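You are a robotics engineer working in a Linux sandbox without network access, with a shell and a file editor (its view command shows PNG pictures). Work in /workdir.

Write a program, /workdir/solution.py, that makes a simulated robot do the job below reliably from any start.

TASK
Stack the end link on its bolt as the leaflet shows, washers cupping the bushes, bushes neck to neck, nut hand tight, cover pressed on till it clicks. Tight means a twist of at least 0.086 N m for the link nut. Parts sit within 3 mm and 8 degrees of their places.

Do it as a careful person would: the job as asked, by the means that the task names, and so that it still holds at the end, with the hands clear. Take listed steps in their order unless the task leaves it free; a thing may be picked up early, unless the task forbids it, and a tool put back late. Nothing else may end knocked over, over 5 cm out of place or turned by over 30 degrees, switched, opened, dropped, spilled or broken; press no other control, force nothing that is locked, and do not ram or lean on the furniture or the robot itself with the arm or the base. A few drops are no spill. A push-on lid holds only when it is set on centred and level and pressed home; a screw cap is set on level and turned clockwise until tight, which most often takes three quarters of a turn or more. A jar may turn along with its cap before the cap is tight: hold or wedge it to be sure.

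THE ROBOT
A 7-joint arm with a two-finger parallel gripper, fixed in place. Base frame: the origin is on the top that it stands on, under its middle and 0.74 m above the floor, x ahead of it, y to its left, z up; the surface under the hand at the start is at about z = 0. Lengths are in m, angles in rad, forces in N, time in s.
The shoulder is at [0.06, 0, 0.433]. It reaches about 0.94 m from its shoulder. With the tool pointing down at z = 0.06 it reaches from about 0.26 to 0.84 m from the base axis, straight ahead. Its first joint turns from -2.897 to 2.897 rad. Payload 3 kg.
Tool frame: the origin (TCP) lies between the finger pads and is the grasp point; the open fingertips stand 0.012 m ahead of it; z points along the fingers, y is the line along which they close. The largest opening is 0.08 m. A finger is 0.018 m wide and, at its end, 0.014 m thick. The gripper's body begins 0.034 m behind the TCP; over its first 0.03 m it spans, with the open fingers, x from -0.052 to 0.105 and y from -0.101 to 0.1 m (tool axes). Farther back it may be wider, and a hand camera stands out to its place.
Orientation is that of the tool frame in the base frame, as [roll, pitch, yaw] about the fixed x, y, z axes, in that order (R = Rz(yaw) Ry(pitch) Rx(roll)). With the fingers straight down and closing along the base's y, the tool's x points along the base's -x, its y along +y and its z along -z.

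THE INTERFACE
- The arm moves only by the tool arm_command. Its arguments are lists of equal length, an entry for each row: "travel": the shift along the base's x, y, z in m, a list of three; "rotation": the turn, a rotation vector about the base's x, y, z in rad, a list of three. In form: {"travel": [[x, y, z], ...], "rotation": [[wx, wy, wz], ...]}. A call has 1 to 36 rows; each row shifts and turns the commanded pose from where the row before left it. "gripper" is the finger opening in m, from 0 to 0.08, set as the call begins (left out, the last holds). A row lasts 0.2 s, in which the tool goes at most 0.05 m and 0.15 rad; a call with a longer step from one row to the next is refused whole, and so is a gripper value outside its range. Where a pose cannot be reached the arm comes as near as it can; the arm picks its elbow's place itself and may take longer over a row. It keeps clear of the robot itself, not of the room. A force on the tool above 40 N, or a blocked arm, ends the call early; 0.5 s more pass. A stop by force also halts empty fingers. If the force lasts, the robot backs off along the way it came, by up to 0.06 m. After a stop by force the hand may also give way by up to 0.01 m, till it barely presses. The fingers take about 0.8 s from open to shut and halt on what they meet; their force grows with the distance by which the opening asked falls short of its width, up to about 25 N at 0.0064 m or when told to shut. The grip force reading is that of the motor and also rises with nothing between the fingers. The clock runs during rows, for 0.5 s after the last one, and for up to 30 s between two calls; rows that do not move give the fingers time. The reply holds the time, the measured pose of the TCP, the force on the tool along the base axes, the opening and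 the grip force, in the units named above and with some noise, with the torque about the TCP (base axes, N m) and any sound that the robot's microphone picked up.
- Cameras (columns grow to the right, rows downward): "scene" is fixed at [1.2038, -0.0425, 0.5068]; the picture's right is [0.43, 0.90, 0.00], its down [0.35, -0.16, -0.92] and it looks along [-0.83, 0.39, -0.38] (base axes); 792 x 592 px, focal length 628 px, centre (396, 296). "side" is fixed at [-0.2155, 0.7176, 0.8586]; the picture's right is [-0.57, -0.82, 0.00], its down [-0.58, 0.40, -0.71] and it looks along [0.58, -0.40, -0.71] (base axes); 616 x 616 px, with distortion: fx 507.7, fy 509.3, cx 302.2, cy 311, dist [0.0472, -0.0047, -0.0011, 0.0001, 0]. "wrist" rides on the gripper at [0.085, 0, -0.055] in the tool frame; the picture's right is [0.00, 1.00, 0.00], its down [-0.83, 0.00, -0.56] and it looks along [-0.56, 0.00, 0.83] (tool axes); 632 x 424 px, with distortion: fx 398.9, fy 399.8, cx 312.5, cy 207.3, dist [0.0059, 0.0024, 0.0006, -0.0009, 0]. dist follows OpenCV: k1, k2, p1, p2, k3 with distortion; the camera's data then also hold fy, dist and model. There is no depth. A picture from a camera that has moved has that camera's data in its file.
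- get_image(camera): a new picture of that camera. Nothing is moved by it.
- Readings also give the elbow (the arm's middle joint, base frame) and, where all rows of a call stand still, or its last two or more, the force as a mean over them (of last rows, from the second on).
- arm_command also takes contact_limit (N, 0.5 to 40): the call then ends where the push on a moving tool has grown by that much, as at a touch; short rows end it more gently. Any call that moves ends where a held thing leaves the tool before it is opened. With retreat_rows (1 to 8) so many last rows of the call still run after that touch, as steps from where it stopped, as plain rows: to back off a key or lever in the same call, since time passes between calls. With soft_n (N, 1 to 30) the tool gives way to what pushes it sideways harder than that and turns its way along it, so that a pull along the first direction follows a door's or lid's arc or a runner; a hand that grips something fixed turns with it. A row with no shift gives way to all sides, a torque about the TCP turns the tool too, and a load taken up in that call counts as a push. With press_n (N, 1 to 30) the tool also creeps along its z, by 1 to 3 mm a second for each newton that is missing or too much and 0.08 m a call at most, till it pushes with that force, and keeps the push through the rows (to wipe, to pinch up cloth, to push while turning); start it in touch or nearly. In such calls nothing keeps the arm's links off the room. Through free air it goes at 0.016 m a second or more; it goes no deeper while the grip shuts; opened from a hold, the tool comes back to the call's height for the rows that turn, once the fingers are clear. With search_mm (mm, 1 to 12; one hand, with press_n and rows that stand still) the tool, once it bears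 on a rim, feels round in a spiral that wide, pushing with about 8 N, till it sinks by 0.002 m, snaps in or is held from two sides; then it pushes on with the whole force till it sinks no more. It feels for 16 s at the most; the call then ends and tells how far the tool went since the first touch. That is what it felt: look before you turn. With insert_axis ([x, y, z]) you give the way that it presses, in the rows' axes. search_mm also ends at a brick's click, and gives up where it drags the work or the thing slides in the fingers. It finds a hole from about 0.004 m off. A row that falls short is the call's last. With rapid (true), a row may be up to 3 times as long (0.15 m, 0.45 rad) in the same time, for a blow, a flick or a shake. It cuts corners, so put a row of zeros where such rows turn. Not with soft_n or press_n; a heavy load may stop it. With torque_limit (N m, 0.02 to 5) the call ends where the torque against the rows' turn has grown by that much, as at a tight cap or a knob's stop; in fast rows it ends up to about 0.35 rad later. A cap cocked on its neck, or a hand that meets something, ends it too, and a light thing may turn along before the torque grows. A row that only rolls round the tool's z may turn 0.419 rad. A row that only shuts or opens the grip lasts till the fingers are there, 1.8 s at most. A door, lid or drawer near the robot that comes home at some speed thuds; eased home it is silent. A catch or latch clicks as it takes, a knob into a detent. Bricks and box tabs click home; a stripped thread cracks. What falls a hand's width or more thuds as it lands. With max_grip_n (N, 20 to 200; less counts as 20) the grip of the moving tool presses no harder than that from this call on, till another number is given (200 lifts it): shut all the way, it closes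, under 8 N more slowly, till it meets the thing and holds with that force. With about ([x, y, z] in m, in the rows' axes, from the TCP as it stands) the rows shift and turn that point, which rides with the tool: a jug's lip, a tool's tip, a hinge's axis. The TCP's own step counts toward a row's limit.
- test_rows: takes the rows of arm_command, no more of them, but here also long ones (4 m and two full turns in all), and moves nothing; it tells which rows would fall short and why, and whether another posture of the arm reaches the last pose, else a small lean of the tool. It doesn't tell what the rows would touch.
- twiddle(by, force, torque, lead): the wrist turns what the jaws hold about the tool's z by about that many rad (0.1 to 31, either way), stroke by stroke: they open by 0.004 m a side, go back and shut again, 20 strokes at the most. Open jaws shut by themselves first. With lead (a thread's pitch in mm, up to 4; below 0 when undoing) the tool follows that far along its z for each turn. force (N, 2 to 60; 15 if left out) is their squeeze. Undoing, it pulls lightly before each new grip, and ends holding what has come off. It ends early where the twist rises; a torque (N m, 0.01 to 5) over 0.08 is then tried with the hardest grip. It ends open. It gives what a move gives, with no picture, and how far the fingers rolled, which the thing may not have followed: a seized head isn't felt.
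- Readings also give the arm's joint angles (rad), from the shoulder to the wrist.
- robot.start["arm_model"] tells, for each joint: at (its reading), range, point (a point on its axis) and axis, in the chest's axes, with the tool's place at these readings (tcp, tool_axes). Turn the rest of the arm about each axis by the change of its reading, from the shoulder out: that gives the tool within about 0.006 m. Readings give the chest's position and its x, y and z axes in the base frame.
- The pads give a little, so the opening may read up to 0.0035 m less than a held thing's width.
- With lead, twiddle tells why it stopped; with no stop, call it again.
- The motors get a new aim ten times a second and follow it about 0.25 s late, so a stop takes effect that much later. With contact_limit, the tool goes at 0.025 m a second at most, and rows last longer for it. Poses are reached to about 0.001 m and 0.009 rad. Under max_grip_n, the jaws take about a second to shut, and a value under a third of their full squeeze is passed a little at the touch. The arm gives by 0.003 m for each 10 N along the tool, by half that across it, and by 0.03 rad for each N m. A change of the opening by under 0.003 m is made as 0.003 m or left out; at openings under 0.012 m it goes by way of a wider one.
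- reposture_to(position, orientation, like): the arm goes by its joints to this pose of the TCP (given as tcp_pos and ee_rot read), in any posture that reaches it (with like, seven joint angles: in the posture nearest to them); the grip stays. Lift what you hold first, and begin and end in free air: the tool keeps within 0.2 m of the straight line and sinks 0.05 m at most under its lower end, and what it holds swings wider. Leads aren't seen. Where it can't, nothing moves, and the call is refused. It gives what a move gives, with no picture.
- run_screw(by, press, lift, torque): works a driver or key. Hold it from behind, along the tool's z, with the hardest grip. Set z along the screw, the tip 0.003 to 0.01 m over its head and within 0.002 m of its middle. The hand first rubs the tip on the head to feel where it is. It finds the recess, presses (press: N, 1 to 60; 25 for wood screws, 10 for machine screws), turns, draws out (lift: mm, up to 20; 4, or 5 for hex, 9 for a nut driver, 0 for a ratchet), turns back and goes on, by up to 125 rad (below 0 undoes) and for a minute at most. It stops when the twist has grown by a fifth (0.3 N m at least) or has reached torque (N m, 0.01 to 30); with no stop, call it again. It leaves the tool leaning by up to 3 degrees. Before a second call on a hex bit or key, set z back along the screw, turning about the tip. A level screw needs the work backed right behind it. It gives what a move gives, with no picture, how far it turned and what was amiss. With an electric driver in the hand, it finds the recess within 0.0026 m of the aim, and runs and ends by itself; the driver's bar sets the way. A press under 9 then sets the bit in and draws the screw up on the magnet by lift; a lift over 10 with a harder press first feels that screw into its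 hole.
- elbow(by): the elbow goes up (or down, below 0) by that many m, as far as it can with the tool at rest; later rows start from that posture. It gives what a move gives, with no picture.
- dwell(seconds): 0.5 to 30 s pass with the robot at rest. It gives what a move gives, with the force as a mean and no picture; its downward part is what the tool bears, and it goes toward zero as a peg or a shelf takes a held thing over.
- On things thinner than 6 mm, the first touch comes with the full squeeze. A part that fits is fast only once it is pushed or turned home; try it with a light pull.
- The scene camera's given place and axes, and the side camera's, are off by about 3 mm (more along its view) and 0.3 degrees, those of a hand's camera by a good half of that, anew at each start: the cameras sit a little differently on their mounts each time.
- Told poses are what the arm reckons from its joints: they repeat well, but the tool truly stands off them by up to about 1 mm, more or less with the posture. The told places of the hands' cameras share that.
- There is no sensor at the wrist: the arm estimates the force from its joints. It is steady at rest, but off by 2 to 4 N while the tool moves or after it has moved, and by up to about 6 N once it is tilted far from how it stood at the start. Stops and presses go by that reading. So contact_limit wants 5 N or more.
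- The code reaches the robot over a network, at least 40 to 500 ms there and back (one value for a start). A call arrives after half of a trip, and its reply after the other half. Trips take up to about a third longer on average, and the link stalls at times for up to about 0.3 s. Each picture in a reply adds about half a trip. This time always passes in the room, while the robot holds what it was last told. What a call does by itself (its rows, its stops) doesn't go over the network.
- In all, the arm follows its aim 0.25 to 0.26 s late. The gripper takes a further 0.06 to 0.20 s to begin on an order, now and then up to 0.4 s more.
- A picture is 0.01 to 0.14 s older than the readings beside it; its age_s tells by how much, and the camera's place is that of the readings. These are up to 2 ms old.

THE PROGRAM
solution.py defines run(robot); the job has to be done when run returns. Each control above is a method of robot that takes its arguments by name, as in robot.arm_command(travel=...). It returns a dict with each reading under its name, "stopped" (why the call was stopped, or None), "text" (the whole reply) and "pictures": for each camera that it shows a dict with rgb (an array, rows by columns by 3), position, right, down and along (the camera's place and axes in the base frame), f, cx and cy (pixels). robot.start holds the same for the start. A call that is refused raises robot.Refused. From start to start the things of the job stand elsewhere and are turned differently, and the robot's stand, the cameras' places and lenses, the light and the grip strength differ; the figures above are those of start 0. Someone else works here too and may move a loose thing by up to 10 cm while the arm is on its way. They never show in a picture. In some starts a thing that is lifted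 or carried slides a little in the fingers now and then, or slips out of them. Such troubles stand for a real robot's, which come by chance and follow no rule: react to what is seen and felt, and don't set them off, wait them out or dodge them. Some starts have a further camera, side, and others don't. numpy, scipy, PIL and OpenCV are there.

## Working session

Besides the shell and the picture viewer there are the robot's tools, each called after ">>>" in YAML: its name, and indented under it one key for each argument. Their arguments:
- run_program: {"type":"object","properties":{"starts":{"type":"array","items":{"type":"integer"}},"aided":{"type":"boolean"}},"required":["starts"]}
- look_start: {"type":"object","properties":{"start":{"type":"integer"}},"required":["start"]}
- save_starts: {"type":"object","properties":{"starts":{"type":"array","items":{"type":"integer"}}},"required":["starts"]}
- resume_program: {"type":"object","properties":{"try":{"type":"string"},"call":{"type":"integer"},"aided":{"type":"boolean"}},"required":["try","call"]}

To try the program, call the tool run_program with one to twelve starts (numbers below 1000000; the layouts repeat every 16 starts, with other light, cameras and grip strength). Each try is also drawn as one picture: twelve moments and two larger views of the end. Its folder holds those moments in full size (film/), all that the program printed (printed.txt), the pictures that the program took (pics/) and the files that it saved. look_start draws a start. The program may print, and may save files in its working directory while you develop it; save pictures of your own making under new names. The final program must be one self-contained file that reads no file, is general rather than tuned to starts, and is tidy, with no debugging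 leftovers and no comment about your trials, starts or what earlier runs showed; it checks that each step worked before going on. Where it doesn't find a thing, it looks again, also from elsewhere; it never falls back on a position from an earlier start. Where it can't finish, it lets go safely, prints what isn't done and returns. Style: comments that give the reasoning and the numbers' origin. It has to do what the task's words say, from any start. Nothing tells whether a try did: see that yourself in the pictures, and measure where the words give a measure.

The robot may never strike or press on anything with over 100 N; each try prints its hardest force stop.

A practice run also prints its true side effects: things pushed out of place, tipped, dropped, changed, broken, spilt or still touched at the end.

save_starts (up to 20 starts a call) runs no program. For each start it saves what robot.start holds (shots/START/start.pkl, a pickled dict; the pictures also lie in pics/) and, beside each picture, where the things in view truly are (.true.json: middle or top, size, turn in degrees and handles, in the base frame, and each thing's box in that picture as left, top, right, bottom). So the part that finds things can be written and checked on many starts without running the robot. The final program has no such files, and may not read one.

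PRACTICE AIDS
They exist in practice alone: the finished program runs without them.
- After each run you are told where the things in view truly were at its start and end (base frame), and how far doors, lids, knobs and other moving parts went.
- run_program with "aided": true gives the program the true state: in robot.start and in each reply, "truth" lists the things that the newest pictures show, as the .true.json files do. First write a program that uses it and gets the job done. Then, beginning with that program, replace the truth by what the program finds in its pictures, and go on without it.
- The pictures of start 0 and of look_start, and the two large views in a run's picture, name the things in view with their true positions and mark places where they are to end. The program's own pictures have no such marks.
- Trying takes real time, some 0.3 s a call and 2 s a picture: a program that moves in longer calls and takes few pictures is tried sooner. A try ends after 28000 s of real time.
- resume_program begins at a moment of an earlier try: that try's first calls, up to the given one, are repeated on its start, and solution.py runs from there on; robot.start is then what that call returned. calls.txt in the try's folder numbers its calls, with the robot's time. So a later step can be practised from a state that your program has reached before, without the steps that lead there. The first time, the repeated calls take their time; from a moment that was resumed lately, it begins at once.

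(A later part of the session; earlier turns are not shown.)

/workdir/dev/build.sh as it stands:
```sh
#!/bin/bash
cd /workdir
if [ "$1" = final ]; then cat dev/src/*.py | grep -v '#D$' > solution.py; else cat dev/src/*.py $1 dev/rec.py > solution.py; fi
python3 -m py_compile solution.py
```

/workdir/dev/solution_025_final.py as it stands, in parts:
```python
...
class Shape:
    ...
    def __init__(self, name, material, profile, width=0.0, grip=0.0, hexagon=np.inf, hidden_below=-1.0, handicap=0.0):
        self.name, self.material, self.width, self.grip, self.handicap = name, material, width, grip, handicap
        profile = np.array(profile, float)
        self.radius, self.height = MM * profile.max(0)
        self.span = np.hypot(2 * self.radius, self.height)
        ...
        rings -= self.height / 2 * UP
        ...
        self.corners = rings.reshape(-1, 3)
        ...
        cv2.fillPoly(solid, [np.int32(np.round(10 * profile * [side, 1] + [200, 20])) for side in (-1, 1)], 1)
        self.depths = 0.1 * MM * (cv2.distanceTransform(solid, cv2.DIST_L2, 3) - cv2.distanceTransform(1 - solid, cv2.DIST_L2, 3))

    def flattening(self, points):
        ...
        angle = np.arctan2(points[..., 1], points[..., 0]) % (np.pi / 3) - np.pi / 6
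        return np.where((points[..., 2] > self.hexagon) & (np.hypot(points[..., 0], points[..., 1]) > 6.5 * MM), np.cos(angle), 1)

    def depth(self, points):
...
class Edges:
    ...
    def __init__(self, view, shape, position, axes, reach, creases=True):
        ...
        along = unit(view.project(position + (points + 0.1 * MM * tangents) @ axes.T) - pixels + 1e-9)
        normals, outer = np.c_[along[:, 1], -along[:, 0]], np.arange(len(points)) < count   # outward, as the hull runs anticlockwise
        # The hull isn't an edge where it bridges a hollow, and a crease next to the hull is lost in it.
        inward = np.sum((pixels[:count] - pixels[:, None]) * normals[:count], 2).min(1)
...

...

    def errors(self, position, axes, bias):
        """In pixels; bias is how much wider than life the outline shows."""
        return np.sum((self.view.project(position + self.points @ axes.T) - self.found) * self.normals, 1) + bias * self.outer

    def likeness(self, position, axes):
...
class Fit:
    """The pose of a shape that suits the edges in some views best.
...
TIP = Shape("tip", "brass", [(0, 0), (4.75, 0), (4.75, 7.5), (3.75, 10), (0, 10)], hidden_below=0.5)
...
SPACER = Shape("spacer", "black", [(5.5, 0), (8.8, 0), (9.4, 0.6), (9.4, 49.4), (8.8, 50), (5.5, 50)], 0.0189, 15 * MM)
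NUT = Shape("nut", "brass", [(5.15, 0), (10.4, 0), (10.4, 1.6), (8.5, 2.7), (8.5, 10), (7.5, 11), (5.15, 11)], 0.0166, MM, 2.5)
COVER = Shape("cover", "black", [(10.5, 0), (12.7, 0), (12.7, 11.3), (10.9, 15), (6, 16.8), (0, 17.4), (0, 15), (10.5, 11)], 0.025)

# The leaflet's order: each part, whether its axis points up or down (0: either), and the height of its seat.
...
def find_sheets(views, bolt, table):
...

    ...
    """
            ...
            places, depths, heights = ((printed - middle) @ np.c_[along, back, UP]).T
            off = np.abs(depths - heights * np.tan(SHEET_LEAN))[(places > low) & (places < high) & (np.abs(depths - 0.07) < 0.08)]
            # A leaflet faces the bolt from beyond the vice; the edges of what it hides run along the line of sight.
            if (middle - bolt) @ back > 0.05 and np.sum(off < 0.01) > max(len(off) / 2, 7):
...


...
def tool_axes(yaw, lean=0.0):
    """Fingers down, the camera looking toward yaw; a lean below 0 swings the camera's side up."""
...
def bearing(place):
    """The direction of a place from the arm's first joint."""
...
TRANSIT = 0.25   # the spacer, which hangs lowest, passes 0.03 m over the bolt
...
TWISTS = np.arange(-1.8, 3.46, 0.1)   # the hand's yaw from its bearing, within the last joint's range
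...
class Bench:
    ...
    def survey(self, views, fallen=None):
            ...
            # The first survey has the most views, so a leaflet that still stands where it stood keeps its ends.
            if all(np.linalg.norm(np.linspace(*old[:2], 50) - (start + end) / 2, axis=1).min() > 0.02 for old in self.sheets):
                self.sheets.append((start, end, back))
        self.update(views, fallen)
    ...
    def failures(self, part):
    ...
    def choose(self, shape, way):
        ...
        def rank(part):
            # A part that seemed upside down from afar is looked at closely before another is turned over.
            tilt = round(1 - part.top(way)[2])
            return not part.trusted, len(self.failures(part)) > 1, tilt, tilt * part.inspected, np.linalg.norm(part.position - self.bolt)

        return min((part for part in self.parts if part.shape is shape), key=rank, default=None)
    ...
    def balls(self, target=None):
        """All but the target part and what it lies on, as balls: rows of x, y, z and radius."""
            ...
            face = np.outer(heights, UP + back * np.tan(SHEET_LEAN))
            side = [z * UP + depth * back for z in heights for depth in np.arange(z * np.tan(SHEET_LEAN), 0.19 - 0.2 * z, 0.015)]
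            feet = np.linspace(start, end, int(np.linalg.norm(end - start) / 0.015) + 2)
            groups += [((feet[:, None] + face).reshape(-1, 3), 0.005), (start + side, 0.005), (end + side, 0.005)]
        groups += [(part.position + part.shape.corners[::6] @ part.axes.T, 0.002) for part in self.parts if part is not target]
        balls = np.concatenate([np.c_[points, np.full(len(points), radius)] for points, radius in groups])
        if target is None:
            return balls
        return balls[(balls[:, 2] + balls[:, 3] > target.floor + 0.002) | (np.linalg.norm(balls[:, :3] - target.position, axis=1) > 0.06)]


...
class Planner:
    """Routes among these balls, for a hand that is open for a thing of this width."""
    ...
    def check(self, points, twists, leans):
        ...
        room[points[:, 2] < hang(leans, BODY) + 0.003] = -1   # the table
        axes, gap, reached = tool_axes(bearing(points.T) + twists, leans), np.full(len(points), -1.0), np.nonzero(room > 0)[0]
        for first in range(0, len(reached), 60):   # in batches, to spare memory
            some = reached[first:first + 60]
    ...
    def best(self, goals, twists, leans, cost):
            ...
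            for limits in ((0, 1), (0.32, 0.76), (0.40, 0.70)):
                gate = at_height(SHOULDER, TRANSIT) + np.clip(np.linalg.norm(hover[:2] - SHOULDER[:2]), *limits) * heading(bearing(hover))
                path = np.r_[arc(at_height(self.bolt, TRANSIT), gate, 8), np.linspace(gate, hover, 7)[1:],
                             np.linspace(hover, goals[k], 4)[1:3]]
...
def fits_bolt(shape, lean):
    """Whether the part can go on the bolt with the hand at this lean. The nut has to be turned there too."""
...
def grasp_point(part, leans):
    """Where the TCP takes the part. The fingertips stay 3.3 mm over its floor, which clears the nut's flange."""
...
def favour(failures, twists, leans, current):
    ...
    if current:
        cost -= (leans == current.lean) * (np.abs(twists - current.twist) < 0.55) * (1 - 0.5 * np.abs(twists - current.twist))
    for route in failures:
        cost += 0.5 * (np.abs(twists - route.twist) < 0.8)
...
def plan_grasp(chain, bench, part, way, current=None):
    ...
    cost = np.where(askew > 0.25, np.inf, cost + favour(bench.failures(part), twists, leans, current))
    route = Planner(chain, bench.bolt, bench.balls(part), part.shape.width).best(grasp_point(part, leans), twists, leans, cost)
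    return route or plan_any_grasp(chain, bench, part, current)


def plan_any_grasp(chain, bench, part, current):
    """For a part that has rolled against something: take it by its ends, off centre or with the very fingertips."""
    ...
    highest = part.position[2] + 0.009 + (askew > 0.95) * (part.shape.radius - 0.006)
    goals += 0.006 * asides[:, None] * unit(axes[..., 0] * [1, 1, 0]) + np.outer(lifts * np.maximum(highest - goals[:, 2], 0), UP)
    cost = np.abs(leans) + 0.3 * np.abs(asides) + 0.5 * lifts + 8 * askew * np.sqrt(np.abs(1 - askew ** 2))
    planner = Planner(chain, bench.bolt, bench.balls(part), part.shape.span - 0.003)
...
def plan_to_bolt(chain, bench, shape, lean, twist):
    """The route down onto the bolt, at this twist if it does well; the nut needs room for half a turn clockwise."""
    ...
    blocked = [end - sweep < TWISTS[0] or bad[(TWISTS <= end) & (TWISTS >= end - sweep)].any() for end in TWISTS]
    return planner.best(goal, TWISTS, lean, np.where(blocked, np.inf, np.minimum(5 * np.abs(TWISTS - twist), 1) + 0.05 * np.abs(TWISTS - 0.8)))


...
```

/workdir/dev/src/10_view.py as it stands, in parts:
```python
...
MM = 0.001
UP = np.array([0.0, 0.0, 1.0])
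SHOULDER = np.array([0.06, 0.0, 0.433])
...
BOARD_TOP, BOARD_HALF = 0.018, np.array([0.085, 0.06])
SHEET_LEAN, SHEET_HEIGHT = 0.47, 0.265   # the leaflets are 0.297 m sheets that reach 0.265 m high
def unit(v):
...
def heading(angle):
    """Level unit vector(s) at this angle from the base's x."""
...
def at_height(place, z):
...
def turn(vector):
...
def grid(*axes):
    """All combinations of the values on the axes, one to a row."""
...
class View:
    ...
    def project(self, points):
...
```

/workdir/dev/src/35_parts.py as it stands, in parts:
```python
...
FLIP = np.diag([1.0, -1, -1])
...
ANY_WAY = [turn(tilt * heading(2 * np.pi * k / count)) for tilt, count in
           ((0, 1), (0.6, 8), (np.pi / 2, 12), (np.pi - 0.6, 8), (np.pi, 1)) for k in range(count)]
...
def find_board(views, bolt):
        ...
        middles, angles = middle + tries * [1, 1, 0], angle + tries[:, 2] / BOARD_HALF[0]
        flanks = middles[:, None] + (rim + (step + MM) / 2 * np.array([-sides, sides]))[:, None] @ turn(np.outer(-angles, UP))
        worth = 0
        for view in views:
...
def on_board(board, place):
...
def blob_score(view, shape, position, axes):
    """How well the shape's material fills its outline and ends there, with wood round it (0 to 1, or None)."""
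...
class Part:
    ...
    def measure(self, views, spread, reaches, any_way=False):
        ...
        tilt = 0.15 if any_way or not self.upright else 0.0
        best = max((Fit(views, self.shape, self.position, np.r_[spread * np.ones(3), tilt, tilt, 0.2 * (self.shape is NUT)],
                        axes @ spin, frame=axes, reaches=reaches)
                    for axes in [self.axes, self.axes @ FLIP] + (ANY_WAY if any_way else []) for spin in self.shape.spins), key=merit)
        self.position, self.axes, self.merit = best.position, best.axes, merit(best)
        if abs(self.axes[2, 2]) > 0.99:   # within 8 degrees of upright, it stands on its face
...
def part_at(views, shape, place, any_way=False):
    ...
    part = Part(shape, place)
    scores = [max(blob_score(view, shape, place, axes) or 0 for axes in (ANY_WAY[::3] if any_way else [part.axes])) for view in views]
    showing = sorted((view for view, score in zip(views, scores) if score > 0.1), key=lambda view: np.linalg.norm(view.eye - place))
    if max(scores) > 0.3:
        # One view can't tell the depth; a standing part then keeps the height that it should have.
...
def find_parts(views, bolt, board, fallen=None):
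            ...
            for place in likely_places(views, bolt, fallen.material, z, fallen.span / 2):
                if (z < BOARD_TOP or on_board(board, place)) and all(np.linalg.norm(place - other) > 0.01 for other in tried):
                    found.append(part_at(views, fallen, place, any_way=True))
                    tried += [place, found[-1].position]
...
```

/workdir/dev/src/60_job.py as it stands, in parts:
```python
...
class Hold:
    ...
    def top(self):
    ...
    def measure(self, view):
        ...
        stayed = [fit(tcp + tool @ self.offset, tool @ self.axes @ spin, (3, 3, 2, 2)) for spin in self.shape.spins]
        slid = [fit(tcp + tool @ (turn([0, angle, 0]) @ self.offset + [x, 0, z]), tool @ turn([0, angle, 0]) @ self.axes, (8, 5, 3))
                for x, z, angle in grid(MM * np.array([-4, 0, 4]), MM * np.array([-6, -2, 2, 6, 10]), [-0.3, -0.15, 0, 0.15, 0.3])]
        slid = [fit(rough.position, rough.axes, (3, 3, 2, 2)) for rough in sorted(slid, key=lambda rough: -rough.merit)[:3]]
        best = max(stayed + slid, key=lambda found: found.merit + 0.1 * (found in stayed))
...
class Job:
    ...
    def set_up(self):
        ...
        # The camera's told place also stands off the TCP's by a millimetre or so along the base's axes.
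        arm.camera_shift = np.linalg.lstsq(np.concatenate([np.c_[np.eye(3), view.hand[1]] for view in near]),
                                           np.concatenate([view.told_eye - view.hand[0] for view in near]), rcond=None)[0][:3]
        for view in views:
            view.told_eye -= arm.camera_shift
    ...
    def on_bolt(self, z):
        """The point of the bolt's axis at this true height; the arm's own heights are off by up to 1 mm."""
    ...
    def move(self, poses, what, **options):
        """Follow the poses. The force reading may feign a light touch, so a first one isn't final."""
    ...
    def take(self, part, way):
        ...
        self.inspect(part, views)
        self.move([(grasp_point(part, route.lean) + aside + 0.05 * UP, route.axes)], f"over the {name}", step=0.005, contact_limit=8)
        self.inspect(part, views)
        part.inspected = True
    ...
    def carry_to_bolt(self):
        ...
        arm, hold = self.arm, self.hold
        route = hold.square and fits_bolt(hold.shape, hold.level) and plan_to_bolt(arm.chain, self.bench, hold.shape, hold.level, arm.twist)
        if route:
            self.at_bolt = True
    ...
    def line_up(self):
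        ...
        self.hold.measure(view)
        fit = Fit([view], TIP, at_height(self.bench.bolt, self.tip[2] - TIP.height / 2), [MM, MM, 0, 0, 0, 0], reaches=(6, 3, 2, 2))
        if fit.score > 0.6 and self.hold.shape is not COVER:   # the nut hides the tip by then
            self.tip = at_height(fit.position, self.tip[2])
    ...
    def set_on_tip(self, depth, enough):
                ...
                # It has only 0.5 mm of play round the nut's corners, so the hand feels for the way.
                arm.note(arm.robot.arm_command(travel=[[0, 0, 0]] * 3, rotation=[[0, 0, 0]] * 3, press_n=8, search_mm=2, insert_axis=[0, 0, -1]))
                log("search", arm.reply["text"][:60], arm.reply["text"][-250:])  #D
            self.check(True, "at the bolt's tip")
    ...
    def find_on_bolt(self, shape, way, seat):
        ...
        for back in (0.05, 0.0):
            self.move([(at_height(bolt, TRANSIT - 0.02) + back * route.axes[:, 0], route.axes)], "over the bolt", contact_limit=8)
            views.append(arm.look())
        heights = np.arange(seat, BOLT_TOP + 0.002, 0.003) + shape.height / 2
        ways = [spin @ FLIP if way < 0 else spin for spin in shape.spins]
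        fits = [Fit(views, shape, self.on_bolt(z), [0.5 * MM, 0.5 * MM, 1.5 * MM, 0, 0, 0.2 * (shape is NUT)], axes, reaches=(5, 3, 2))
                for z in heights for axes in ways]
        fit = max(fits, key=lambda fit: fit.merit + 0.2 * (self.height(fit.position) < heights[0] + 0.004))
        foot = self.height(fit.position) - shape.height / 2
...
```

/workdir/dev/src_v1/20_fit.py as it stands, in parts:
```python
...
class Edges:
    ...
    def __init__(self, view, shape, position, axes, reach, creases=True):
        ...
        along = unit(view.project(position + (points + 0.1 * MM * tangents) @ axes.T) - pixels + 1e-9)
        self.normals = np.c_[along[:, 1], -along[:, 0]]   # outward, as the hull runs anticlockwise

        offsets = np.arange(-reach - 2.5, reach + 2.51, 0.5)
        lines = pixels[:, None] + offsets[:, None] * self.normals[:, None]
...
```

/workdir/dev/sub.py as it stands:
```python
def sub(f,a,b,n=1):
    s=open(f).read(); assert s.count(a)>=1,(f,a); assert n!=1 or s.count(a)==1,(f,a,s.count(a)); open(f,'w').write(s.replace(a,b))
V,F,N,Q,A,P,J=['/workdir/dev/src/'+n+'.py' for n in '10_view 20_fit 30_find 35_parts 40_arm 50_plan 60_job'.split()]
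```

```bash
cd /workdir && python3 - <<'E'
exec(open('dev/sub.py').read())
sub(F,'''        self.depths = 0.1 * MM * (cv2.distanceTransform(solid, cv2.DIST_L2, 3) - cv2.distanceTransform(1 - solid, cv2.DIST_L2, 3))
''','''        inside, outside = (cv2.distanceTransform(mask, cv2.DIST_L2, 3) for mask in (solid, 1 - solid))
        self.depths = 0.1 * MM * (inside - outside)
''')
sub(F,'''        return np.where((points[..., 2] > self.hexagon) & (np.hypot(points[..., 0], points[..., 1]) > 6.5 * MM), np.cos(angle), 1)
''','''        on_flats = (points[..., 2] > self.hexagon) & (np.hypot(points[..., 0], points[..., 1]) > 6.5 * MM)
        return np.where(on_flats, np.cos(angle), 1)
''')
sub(F,'''        normals, outer = np.c_[along[:, 1], -along[:, 0]], np.arange(len(points)) < count   # outward, as the hull runs anticlockwise
''','''        normals = np.c_[along[:, 1], -along[:, 0]]   # outward, as the hull runs anticlockwise
        outer = np.arange(len(points)) < count
''')
sub(F,'''        return np.sum((self.view.project(position + self.points @ axes.T) - self.found) * self.normals, 1) + bias * self.outer
''','''        pixels = self.view.project(position + self.points @ axes.T)
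        return np.sum((pixels - self.found) * self.normals, 1) + bias * self.outer
''')
sub(F,'''(7.5, 11), (5.15, 11)], 0.0166, MM, 2.5)''','''(7.5, 11), (5.15, 11)],
            0.0166, MM, hexagon=2.5)''')
sub(F,'''(0, 17.4), (0, 15), (10.5, 11)], 0.025)''','''(0, 17.4),
                                 (0, 15), (10.5, 11)], 0.025)''')
sub(N,'''            off = np.abs(depths - heights * np.tan(SHEET_LEAN))[(places > low) & (places < high) & (np.abs(depths - 0.07) < 0.08)]
''','''            behind = (places > low) & (places < high) & (np.abs(depths - 0.07) < 0.08)
            off = np.abs(depths - heights * np.tan(SHEET_LEAN))[behind]
''')
sub(Q,'''        flanks = middles[:, None] + (rim + (step + MM) / 2 * np.array([-sides, sides]))[:, None] @ turn(np.outer(-angles, UP))
''','''        flanks = rim + (step + MM) / 2 * np.array([-sides, sides])
        flanks = middles[:, None] + flanks[:, None] @ turn(np.outer(-angles, UP))
''')
sub(Q,'''        best = max((Fit(views, self.shape, self.position, np.r_[spread * np.ones(3), tilt, tilt, 0.2 * (self.shape is NUT)],
                        axes @ spin, frame=axes, reaches=reaches)
                    for axes in [self.axes, self.axes @ FLIP] + (ANY_WAY if any_way else []) for spin in self.shape.spins), key=merit)
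''','''        spread = np.r_[spread * np.ones(3), tilt, tilt, 0.2 * (self.shape is NUT)]
        ways = [self.axes, self.axes @ FLIP] + (ANY_WAY if any_way else [])
        best = max((Fit(views, self.shape, self.position, spread, axes @ spin, frame=axes, reaches=reaches)
                    for axes in ways for spin in self.shape.spins), key=merit)
''')
sub(Q,'''    scores = [max(blob_score(view, shape, place, axes) or 0 for axes in (ANY_WAY[::3] if any_way else [part.axes])) for view in views]
    showing = sorted((view for view, score in zip(views, scores) if score > 0.1), key=lambda view: np.linalg.norm(view.eye - place))
''','''    ways = ANY_WAY[::3] if any_way else [part.axes]
    scores = [max(blob_score(view, shape, place, axes) or 0 for axes in ways) for view in views]
    showing = [view for view, score in zip(views, scores) if score > 0.1]
    showing.sort(key=lambda view: np.linalg.norm(view.eye - place))
''')
sub(Q,'''                if (z < BOARD_TOP or on_board(board, place)) and all(np.linalg.norm(place - other) > 0.01 for other in tried):
''','''                borne = z < BOARD_TOP or on_board(board, place)
                if borne and all(np.linalg.norm(place - other) > 0.01 for other in tried):
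''')
sub(P,'''            if all(np.linalg.norm(np.linspace(*old[:2], 50) - (start + end) / 2, axis=1).min() > 0.02 for old in self.sheets):
''','''            middle = (start + end) / 2
            if all(np.linalg.norm(np.linspace(*old[:2], 50) - middle, axis=1).min() > 0.02 for old in self.sheets):
''')
sub(P,'''            tilt = round(1 - part.top(way)[2])
            return not part.trusted, len(self.failures(part)) > 1, tilt, tilt * part.inspected, np.linalg.norm(part.position - self.bolt)
''','''            tilt, distance = round(1 - part.top(way)[2]), np.linalg.norm(part.position - self.bolt)
            return not part.trusted, len(self.failures(part)) > 1, tilt, tilt * part.inspected, distance
''')
sub(P,'''            side = [z * UP + depth * back for z in heights for depth in np.arange(''','''            side = [z * UP + depth * back for z in heights
                    for depth in np.arange(''')
sub(P,'''        groups += [(part.position + part.shape.corners[::6] @ part.axes.T, 0.002) for part in self.parts if part is not target]
''','''        groups += [(part.position + part.shape.corners[::6] @ part.axes.T, 0.002)
                   for part in self.parts if part is not target]
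''')
sub(P,'''        return balls[(balls[:, 2] + balls[:, 3] > target.floor + 0.002) | (np.linalg.norm(balls[:, :3] - target.position, axis=1) > 0.06)]
''','''        higher = balls[:, 2] + balls[:, 3] > target.floor + 0.002
        return balls[higher | (np.linalg.norm(balls[:, :3] - target.position, axis=1) > 0.06)]
''')
sub(P,'''        axes, gap, reached = tool_axes(bearing(points.T) + twists, leans), np.full(len(points), -1.0), np.nonzero(room > 0)[0]
''','''        axes = tool_axes(bearing(points.T) + twists, leans)
        gap, reached = np.full(len(points), -1.0), np.nonzero(room > 0)[0]
''')
sub(P,'''                gate = at_height(SHOULDER, TRANSIT) + np.clip(np.linalg.norm(hover[:2] - SHOULDER[:2]), *limits) * heading(bearing(hover))
''','''                reach = np.clip(np.linalg.norm(hover[:2] - SHOULDER[:2]), *limits)
                gate = at_height(SHOULDER, TRANSIT) + reach * heading(bearing(hover))
''')
sub(P,'''        cost -= (leans == current.lean) * (np.abs(twists - current.twist) < 0.55) * (1 - 0.5 * np.abs(twists - current.twist))
''','''        change = np.abs(twists - current.twist)
        cost -= (leans == current.lean) * (change < 0.55) * (1 - 0.5 * change)
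''')
sub(P,'''    route = Planner(chain, bench.bolt, bench.balls(part), part.shape.width).best(grasp_point(part, leans), twists, leans, cost)
    return route or plan_any_grasp(chain, bench, part, current)
''','''    planner = Planner(chain, bench.bolt, bench.balls(part), part.shape.width)
    return planner.best(grasp_point(part, leans), twists, leans, cost) or plan_any_grasp(chain, bench, part, current)
''')
sub(P,'''    goals += 0.006 * asides[:, None] * unit(axes[..., 0] * [1, 1, 0]) + np.outer(lifts * np.maximum(highest - goals[:, 2], 0), UP)
''','''    goals[:, 2] += lifts * np.maximum(highest - goals[:, 2], 0)
    goals += 0.006 * asides[:, None] * unit(axes[..., 0] * [1, 1, 0])
''')
sub(P,'''    return planner.best(goal, TWISTS, lean, np.where(blocked, np.inf, np.minimum(5 * np.abs(TWISTS - twist), 1) + 0.05 * np.abs(TWISTS - 0.8)))
''','''    cost = np.minimum(5 * np.abs(TWISTS - twist), 1) + 0.05 * np.abs(TWISTS - 0.8)
    return planner.best(goal, TWISTS, lean, np.where(blocked, np.inf, cost))
''')
sub(J,'''        slid = [fit(tcp + tool @ (turn([0, angle, 0]) @ self.offset + [x, 0, z]), tool @ turn([0, angle, 0]) @ self.axes, (8, 5, 3))
                for x, z, angle in grid(MM * np.array([-4, 0, 4]), MM * np.array([-6, -2, 2, 6, 10]), [-0.3, -0.15, 0, 0.15, 0.3])]
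''','''        tilts = [turn([0, angle, 0]) for angle in (-0.3, -0.15, 0, 0.15, 0.3)]
        slid = [fit(tcp + tool @ (tilt @ self.offset + shift), tool @ tilt @ self.axes, (8, 5, 3))
                for shift in MM * grid([-4, 0, 4], [0], [-6, -2, 2, 6, 10]) for tilt in tilts]
''')
sub(J,'''        arm.camera_shift = np.linalg.lstsq(np.concatenate([np.c_[np.eye(3), view.hand[1]] for view in near]),
                                           np.concatenate([view.told_eye - view.hand[0] for view in near]), rcond=None)[0][:3]
''','''        effects = np.concatenate([np.c_[np.eye(3), view.hand[1]] for view in near])
        offsets = np.concatenate([view.told_eye - view.hand[0] for view in near])
        arm.camera_shift = np.linalg.lstsq(effects, offsets, rcond=None)[0][:3]
''')
sub(J,''' route.axes)], f"over the {name}", step=0.005, contact_limit=8)''',''' route.axes)], f"over the {name}",
                  step=0.005, contact_limit=8)''')
sub(J,'''        route = hold.square and fits_bolt(hold.shape, hold.level) and plan_to_bolt(arm.chain, self.bench, hold.shape, hold.level, arm.twist)
''','''        fits = hold.square and fits_bolt(hold.shape, hold.level)
        route = fits and plan_to_bolt(arm.chain, self.bench, hold.shape, hold.level, arm.twist)
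''')
sub(J,'''        fit = Fit([view], TIP, at_height(self.bench.bolt, self.tip[2] - TIP.height / 2), [MM, MM, 0, 0, 0, 0], reaches=(6, 3, 2, 2))
''','''        guess = at_height(self.bench.bolt, self.tip[2] - TIP.height / 2)
        fit = Fit([view], TIP, guess, [MM, MM, 0, 0, 0, 0], reaches=(6, 3, 2, 2))
''')
sub(J,'''rotation=[[0, 0, 0]] * 3, press_n=8, search_mm=2, insert_axis=[0, 0, -1]))''','''rotation=[[0, 0, 0]] * 3,
                                               press_n=8, search_mm=2, insert_axis=[0, 0, -1]))''')
sub(J,'''            self.move([(at_height(bolt, TRANSIT - 0.02) + back * route.axes[:, 0], route.axes)], "over the bolt", contact_limit=8)
''','''            place = at_height(bolt, TRANSIT - 0.02) + back * route.axes[:, 0]
            self.move([(place, route.axes)], "over the bolt", contact_limit=8)
''')
sub(J,'''        fits = [Fit(views, shape, self.on_bolt(z), [0.5 * MM, 0.5 * MM, 1.5 * MM, 0, 0, 0.2 * (shape is NUT)], axes, reaches=(5, 3, 2))
                for z in heights for axes in ways]
''','''        spread = [0.5 * MM, 0.5 * MM, 1.5 * MM, 0, 0, 0.2 * (shape is NUT)]
        fits = [Fit(views, shape, self.on_bolt(z), spread, axes, reaches=(5, 3, 2)) for z in heights for axes in ways]
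''')
E
dev/build.sh final; python3 dev/lint.py; python3 dev/t39.py; dev/build.sh
```

```text
undefined []
unused []
attrs never read set()
lines 1590 {120: 17, 130: 0, 140: 0, 150: 0}
101         red, green, blue = cv2.split(np.log(self.smooth + 4))
024_start166 washer [ 0.525 -0.151 -0.   ] [0. 0. 1.] 1.00 2.03 False ('twist 1.4 lean 0.00 gap 1.6', array([ 0.525, -0.151,  0.015]))
024_start166 washer [ 0.525 -0.151 -0.   ] [0. 0. 1.] 1.00 2.03 True ('twist 1.4 lean 0.00 gap 1.6', array([ 0.525, -0.151,  0.015]))
024_start166 washer [ 0.596 -0.173  0.011] [-0.417 -0.821  0.39 ] 0.83 1.77 False ('twist 1.4 lean -0.50 gap -1.7', array([ 0.592, -0.179,  0.019]))
024_start166 washer [ 0.596 -0.173  0.011] [-0.417 -0.821  0.39 ] 0.83 1.77 True ('twist 1.4 lean -0.50 gap -1.7', array([ 0.592, -0.179,  0.019]))
024_start170 spacer [0.337 0.152 0.024] [ 0.95   0.312 -0.006] 0.67 0.81 False ('twist 0.1 lean 0.00 gap 1.3', array([0.337, 0.152, 0.033]))
024_start170 spacer [0.337 0.152 0.024] [ 0.95   0.312 -0.006] 0.67 0.81 True ('twist 3.0 lean 0.60 gap -2.0', array([0.337, 0.152, 0.036]))
```

>>> run_program:
  starts: [190,191,192,193,194,195,197,199,201,206]

```text
start 190: the program ran to its end; ended at 1090 s after 569 calls; force stops 1, the hardest at 40 N; side effects: none; picture: runs/026_start190/film.png
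truly, at the start (base frame, m): cup washer middle [0.054, 0.318, 0.033], turned -3.0 degrees; link bush middle [0.505, 0.352, 0.01], turned -49.0 degrees; link bush middle [0.644, 0.297, 0.01], turned -3.0 degrees; cup washer middle [0.058, 0.382, 0.029], turned -3.0 degrees; link spacer middle [0.331, 0.236, 0.025], turned -93.0 degrees; cup washer middle [0.148, 0.377, 0.033], turned -3.0 degrees; link bush middle [0.747, 0.305, 0.01], turned 79.0 degrees; link bush middle [0.412, 0.356, 0.01], turned -13.0 degrees; cup washer middle [0.144, 0.313, 0.029], turned -3.0 degrees; link nut middle [0.606, 0.398, 0.006], turned -8.0 degrees; nut cover middle [0.321, 0.397, 0.009], turned 171.0 degrees; leaflet middle [0.149, 0.572, 0.133], turned 5.0 degrees
truly, at the end (base frame, m): cup washer middle [0.35, 0.29, 0.129], turned -48.0 degrees; link bush middle [0.351, 0.29, 0.045], turned -51.0 degrees; link bush middle [0.35, 0.29, 0.156], turned 15.0 degrees; cup washer middle [0.35, 0.29, 0.165], turned -49.0 degrees; link spacer middle [0.35, 0.289, 0.101], turned -87.0 degrees; cup washer middle [0.35, 0.29, 0.037], turned -41.0 degrees; link bush middle [0.349, 0.29, 0.137], turned 102.0 degrees; link bush middle [0.35, 0.29, 0.064], turned -2.0 degrees; cup washer middle [0.351, 0.29, 0.073], turned -4.0 degrees; link nut middle [0.35, 0.29, 0.173], turned -1.0 degrees; nut cover middle [0.35, 0.29, 0.178], turned 160.0 degrees; washer board middle [0.101, 0.348, 0.018], turned -3.0 degrees; leaflet middle [0.149, 0.572, 0.133], turned 5.0 degrees
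Done: the link is stacked, the nut is tight and the cover has clicked.

start 191: the program ran to its end; ended at 982 s after 536 calls; force stops 0; side effects: none; picture: runs/026_start191/film.png
truly, at the start (base frame, m): 
truly, at the end (base frame, m): cup washer middle [0.29, 0.449, 0.129], turned -106.0 degrees; link bush middle [0.29, 0.45, 0.137], turned 168.0 degrees; link bush middle [0.29, 0.449, 0.156], turned -51.0 degrees; cup washer middle [0.29, 0.45, 0.165], turned -104.0 degrees; link spacer middle [0.29, 0.45, 0.101], turned -24.0 degrees; cup washer middle [0.291, 0.45, 0.037], turned -61.0 degrees; link bush middle [0.291, 0.45, 0.045], turned 19.0 degrees; link bush middle [0.291, 0.45, 0.064], turned -71.0 degrees; cup washer middle [0.29, 0.451, 0.073], turned -95.0 degrees; link nut middle [0.29, 0.45, 0.173], turned -80.0 degrees; nut cover middle [0.29, 0.45, 0.178], turned 30.0 degrees; washer board middle [0.248, 0.648, 0.018], turned -94.0 degrees; leaflet middle [0.584, 0.611, 0.133], turned -84.0 degrees
Done: the link is stacked, the nut is tight and the cover has clicked.

start 192: the program ran to its end; ended at 994 s after 542 calls; force stops 0; side effects: none; picture: runs/026_start192/film.png
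truly, at the start (base frame, m): cup washer middle [0.214, 0.247, 0.033], turned -14.0 degrees; link bush middle [0.602, 0.425, 0.01], turned -1.0 degrees; link bush middle [0.686, 0.137, 0.01], turned -20.0 degrees; cup washer middle [0.23, 0.309, 0.029], turned -14.0 degrees; link spacer middle [0.67, 0.314, 0.025], turned -134.0 degrees; cup washer middle [0.317, 0.287, 0.033], turned -14.0 degrees; link bush middle [0.449, 0.402, 0.01], turned 142.0 degrees; link bush middle [0.656, 0.269, 0.01], turned 4.0 degrees; cup washer middle [0.301, 0.225, 0.029], turned -14.0 degrees; link nut middle [0.527, 0.138, 0.006], turned -154.0 degrees; nut cover middle [0.721, 0.371, 0.009], turned -50.0 degrees; leaflet middle [0.343, 0.54, 0.133], turned -1.0 degrees; washer board middle [0.266, 0.267, 0.018], turned -14.0 degrees
truly, at the end (base frame, m): cup washer middle [0.45, 0.29, 0.129], turned -36.0 degrees; link bush middle [0.45, 0.29, 0.137], turned -4.0 degrees; link bush middle [0.45, 0.29, 0.156], turned 5.0 degrees; cup washer middle [0.45, 0.29, 0.165], turned -40.0 degrees; link spacer middle [0.45, 0.29, 0.101], turned -116.0 degrees; cup washer middle [0.451, 0.29, 0.037], turned -38.0 degrees; link bush middle [0.451, 0.29, 0.045], turned 132.0 degrees; link bush middle [0.45, 0.29, 0.064], turned 14.0 degrees; cup washer middle [0.45, 0.29, 0.073], turned -22.0 degrees; link nut middle [0.45, 0.29, 0.173], turned -130.0 degrees; nut cover middle [0.45, 0.29, 0.178], turned -44.0 degrees; leaflet middle [0.343, 0.54, 0.133], turned -1.0 degrees; washer board middle [0.266, 0.267, 0.018], turned -14.0 degrees
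Done: the link is stacked, the nut is tight and the cover has clicked.

start 193: the program ran to its end; ended at 1160 s after 560 calls; force stops 0; side effects: none; picture: runs/026_start193/film.png
truly, at the start (base frame, m): 
truly, at the end (base frame, m): cup washer middle [0.558, 0.149, 0.129], turned 167.0 degrees; link bush middle [0.558, 0.148, 0.137], turned 42.0 degrees; link bush middle [0.559, 0.149, 0.156], turned -116.0 degrees; cup washer middle [0.558, 0.149, 0.073], turned 169.0 degrees; link spacer middle [0.559, 0.148, 0.101], turned 87.0 degrees; cup washer middle [0.558, 0.149, 0.037], turned 166.0 degrees; link bush middle [0.558, 0.149, 0.046], turned -43.0 degrees; link bush middle [0.558, 0.149, 0.064], turned -95.0 degrees; cup washer middle [0.559, 0.149, 0.165], turned 160.0 degrees; link nut middle [0.559, 0.148, 0.173], turned 30.0 degrees; nut cover middle [0.559, 0.148, 0.178], turned -108.0 degrees; leaflet middle [0.857, 0.061, 0.133], turned -136.0 degrees; washer board middle [0.566, 0.383, 0.018], turned -174.0 degrees
Done: the link is stacked, the nut is tight and the cover has clicked.

start 194: the program ran to its end; ended at 1034 s after 567 calls; force stops 0; side effects: none; picture: runs/026_start194/film.png
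truly, at the start (base frame, m): cup washer middle [0.522, 0.387, 0.033], turned -132.0 degrees; link bush middle [0.515, 0.183, 0.01], turned 74.0 degrees; link bush middle [0.336, -0.155, 0.01], turned -114.0 degrees; cup washer middle [0.569, 0.345, 0.029], turned -132.0 degrees; link spacer middle [0.452, -0.073, 0.025], turned 40.0 degrees; cup washer middle [0.51, 0.278, 0.033], turned -132.0 degrees; link bush middle [0.468, -0.135, 0.01], turned -179.0 degrees; link bush middle [0.362, -0.06, 0.01], turned -156.0 degrees; cup washer middle [0.462, 0.32, 0.029], turned -132.0 degrees; link nut middle [0.407, 0.157, 0.006], turned 47.0 degrees; nut cover middle [0.254, -0.158, 0.009], turned 160.0 degrees; side view leaflet middle [0.425, -0.338, 0.133], turned -130.0 degrees
truly, at the end (base frame, m): cup washer middle [0.452, 0.042, 0.129], turned -170.0 degrees; link bush middle [0.453, 0.043, 0.045], turned 66.0 degrees; link bush middle [0.453, 0.043, 0.156], turned -63.0 degrees; cup washer middle [0.453, 0.043, 0.165], turned -160.0 degrees; link spacer middle [0.453, 0.042, 0.101], turned 56.0 degrees; cup washer middle [0.453, 0.043, 0.037], turned -159.0 degrees; link bush middle [0.453, 0.043, 0.137], turned -153.0 degrees; link bush middle [0.452, 0.042, 0.064], turned -146.0 degrees; cup washer middle [0.452, 0.042, 0.073], turned -166.0 degrees; link nut middle [0.453, 0.042, 0.173], turned -21.0 degrees; nut cover middle [0.453, 0.042, 0.178], turned -152.0 degrees; leaflet middle [0.738, -0.106, 0.133], turned -135.0 degrees
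Done: the link is stacked, the nut is tight and the cover has clicked.

start 195: the program ran to its end; ended at 1909 s after 957 calls; force stops 0; side effects: none; picture: runs/026_start195/film.png
truly, at the start (base frame, m): cup washer middle [0.168, -0.39, 0.033], turned -19.0 degrees; link bush middle [0.361, -0.415, 0.01], turned 10.0 degrees; link bush middle [0.782, -0.36, 0.01], turned -13.0 degrees; cup washer middle [0.189, -0.329, 0.029], turned -19.0 degrees; link spacer middle [0.665, -0.205, 0.025], turned -94.0 degrees; cup washer middle [0.274, -0.359, 0.033], turned -19.0 degrees; link bush middle [0.604, -0.179, 0.01], turned 62.0 degrees; link bush middle [0.625, -0.28, 0.01], turned 3.0 degrees; cup washer middle [0.253, -0.419, 0.029], turned -19.0 degrees; link nut middle [0.716, -0.151, 0.006], turned -25.0 degrees; nut cover middle [0.541, -0.312, 0.009], turned -63.0 degrees; washer board middle [0.221, -0.374, 0.018], turned -19.0 degrees
truly, at the end (base frame, m): cup washer middle [0.5, -0.26, 0.129], turned 40.0 degrees; link bush middle [0.5, -0.26, 0.156], turned 150.0 degrees; link bush middle [0.5, -0.26, 0.064], turned -20.0 degrees; cup washer middle [0.5, -0.26, 0.165], turned 32.0 degrees; link spacer middle [0.5, -0.26, 0.101], turned -105.0 degrees; cup washer middle [0.5, -0.26, 0.037], turned 1.0 degrees; link bush middle [0.5, -0.259, 0.045], turned 47.0 degrees; link bush middle [0.5, -0.26, 0.137], turned -51.0 degrees; cup washer middle [0.501, -0.26, 0.073], turned 10.0 degrees; link nut middle [0.5, -0.26, 0.173], turned -77.0 degrees; nut cover middle [0.5, -0.262, 0.182], turned -59.0 degrees; washer board middle [0.221, -0.374, 0.018], turned -19.0 degrees
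time cap

start 197: the program ran to its end; ended at 1078 s after 575 calls; force stops 0; side effects: none; picture: runs/026_start197/film.png
truly, at the start (base frame, m): cup washer middle [0.22, 0.296, 0.033], turned -28.0 degrees; link bush middle [0.477, 0.133, 0.01], turned 127.0 degrees; link bush middle [0.698, 0.192, 0.01], turned 14.0 degrees; cup washer middle [0.249, 0.352, 0.029], turned -28.0 degrees; link spacer middle [0.593, 0.152, 0.025], turned 84.0 degrees; cup washer middle [0.329, 0.311, 0.033], turned -28.0 degrees; link bush middle [0.508, 0.19, 0.01], turned 72.0 degrees; link bush middle [0.626, 0.338, 0.01], turned -19.0 degrees; cup washer middle [0.299, 0.254, 0.029], turned -28.0 degrees; link nut middle [0.656, 0.467, 0.006], turned -32.0 degrees; nut cover middle [0.807, 0.168, 0.009], turned 116.0 degrees
truly, at the end (base frame, m): cup washer middle [0.501, 0.24, 0.129], turned -62.0 degrees; link bush middle [0.5, 0.24, 0.137], turned 145.0 degrees; link bush middle [0.5, 0.24, 0.156], turned 28.0 degrees; cup washer middle [0.499, 0.239, 0.165], turned -60.0 degrees; link spacer middle [0.5, 0.24, 0.101], turned 96.0 degrees; cup washer middle [0.5, 0.24, 0.037], turned -42.0 degrees; link bush middle [0.5, 0.24, 0.045], turned 78.0 degrees; link bush middle [0.5, 0.24, 0.064], turned -2.0 degrees; cup washer middle [0.5, 0.241, 0.073], turned -47.0 degrees; link nut middle [0.5, 0.24, 0.173], turned -68.0 degrees; nut cover middle [0.5, 0.24, 0.178], turned 132.0 degrees; leaflet middle [0.329, 0.51, 0.133], turned 1.0 degrees; washer board middle [0.274, 0.303, 0.018], turned -28.0 degrees
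Done: the link is stacked, the nut is tight and the cover has clicked.

start 199: the program ran to its end; ended at 1035 s after 541 calls; force stops 0; side effects: none; picture: runs/026_start199/film.png
truly, at the start (base frame, m): cup washer middle [0.622, 0.28, 0.033], turned -140.0 degrees; link bush middle [0.276, -0.054, 0.01], turned -169.0 degrees; link bush middle [0.273, -0.132, 0.01], turned -135.0 degrees; cup washer middle [0.663, 0.231, 0.029], turned -140.0 degrees; link spacer middle [0.455, -0.076, 0.025], turned -59.0 degrees; cup washer middle [0.594, 0.173, 0.033], turned -140.0 degrees; link bush middle [0.36, 0.128, 0.01], turned 40.0 degrees; link bush middle [0.308, 0.065, 0.01], turned -161.0 degrees; cup washer middle [0.552, 0.223, 0.029], turned -140.0 degrees; link nut middle [0.237, -0.191, 0.006], turned 112.0 degrees; nut cover middle [0.44, 0.094, 0.009], turned -34.0 degrees
truly, at the end (base frame, m): cup washer middle [0.453, 0.043, 0.129], turned -177.0 degrees; link bush middle [0.453, 0.042, 0.137], turned -145.0 degrees; link bush middle [0.453, 0.042, 0.156], turned -97.0 degrees; cup washer middle [0.453, 0.043, 0.165], turned -155.0 degrees; link spacer middle [0.452, 0.042, 0.101], turned -42.0 degrees; cup washer middle [0.453, 0.042, 0.037], turned -166.0 degrees; link bush middle [0.452, 0.043, 0.045], turned 13.0 degrees; link bush middle [0.452, 0.043, 0.064], turned -177.0 degrees; cup washer middle [0.452, 0.043, 0.073], turned -162.0 degrees; link nut middle [0.453, 0.042, 0.173], turned 140.0 degrees; nut cover middle [0.453, 0.042, 0.178], turned -41.0 degrees; leaflet middle [0.74, -0.102, 0.133], turned -137.0 degrees; washer board middle [0.608, 0.227, 0.018], turned -140.0 degrees
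Done: the link is stacked, the nut is tight and the cover has clicked.

start 201: the program ran to its end; ended at 1020 s after 560 calls; force stops 0; side effects: none; picture: runs/026_start201/film.png
truly, at the start (base frame, m): cup washer middle [0.246, 0.233, 0.033], turned 17.0 degrees; link bush middle [0.578, 0.268, 0.01], turned -36.0 degrees; link bush middle [0.787, 0.246, 0.01], turned 19.0 degrees; cup washer middle [0.228, 0.294, 0.029], turned 17.0 degrees; link spacer middle [0.803, 0.154, 0.025], turned -106.0 degrees; cup washer middle [0.314, 0.32, 0.033], turned 17.0 degrees; link bush middle [0.569, 0.162, 0.01], turned -151.0 degrees; link bush middle [0.649, 0.224, 0.01], turned -15.0 degrees; cup washer middle [0.332, 0.259, 0.029], turned 17.0 degrees; link nut middle [0.79, 0.298, 0.006], turned 3.0 degrees; nut cover middle [0.7, 0.205, 0.009], turned 103.0 degrees; leaflet middle [0.39, 0.491, 0.133], turned -1.0 degrees; washer board middle [0.28, 0.277, 0.018], turned 17.0 degrees
truly, at the end (base frame, m): cup washer middle [0.5, 0.24, 0.129], turned 14.0 degrees; link bush middle [0.5, 0.24, 0.045], turned -35.0 degrees; link bush middle [0.5, 0.24, 0.156], turned 28.0 degrees; cup washer middle [0.5, 0.24, 0.165], turned -13.0 degrees; link spacer middle [0.501, 0.24, 0.101], turned -91.0 degrees; cup washer middle [0.5, 0.24, 0.037], turned -7.0 degrees; link bush middle [0.5, 0.24, 0.137], turned -147.0 degrees; link bush middle [0.5, 0.24, 0.064], turned -13.0 degrees; cup washer middle [0.5, 0.24, 0.073], turned 0.0 degrees; link nut middle [0.5, 0.24, 0.173], turned 60.0 degrees; nut cover middle [0.5, 0.24, 0.178], turned 115.0 degrees; leaflet middle [0.39, 0.491, 0.133], turned -1.0 degrees; washer board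 middle [0.28, 0.277, 0.018], turned 17.0 degrees
Done: the link is stacked, the nut is tight and the cover has clicked.

start 206: the program ran to its end; ended at 1133 s after 563 calls; force stops 0; side effects: none; picture: runs/026_start206/film.png
truly, at the start (base frame, m): cup washer middle [0.054, 0.318, 0.033], turned -3.0 degrees; link bush middle [0.505, 0.352, 0.01], turned -49.0 degrees; link bush middle [0.644, 0.297, 0.01], turned -3.0 degrees; cup washer middle [0.058, 0.382, 0.029], turned -3.0 degrees; link spacer middle [0.331, 0.236, 0.025], turned -93.0 degrees; cup washer middle [0.148, 0.377, 0.033], turned -3.0 degrees; link bush middle [0.747, 0.305, 0.01], turned 79.0 degrees; link bush middle [0.412, 0.356, 0.01], turned -13.0 degrees; cup washer middle [0.144, 0.313, 0.029], turned -3.0 degrees; link nut middle [0.606, 0.398, 0.006], turned -8.0 degrees; nut cover middle [0.321, 0.398, 0.009], turned 171.0 degrees; leaflet middle [0.149, 0.572, 0.133], turned 5.0 degrees; washer board middle [0.101, 0.348, 0.018], turned -3.0 degrees; side view leaflet middle [0.547, 0.602, 0.133], turned 2.0 degrees
truly, at the end (base frame, m): cup washer middle [0.35, 0.291, 0.129], turned -52.0 degrees; link bush middle [0.35, 0.29, 0.045], turned -52.0 degrees; link bush middle [0.35, 0.29, 0.156], turned 11.0 degrees; cup washer middle [0.349, 0.29, 0.165], turned -49.0 degrees; link spacer middle [0.35, 0.289, 0.101], turned -91.0 degrees; cup washer middle [0.35, 0.29, 0.037], turned -36.0 degrees; link bush middle [0.35, 0.29, 0.137], turned 101.0 degrees; link bush middle [0.35, 0.29, 0.064], turned -13.0 degrees; cup washer middle [0.349, 0.29, 0.073], turned -35.0 degrees; link nut middle [0.35, 0.29, 0.173], turned 0.0 degrees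; nut cover middle [0.35, 0.29, 0.178], turned 145.0 degrees; washer board middle [0.101, 0.348, 0.018], turned -3.0 degrees; leaflet middle [0.149, 0.572, 0.133], turned 5.0 degrees
Done: the link is stacked, the nut is tight and the cover has clicked.
```

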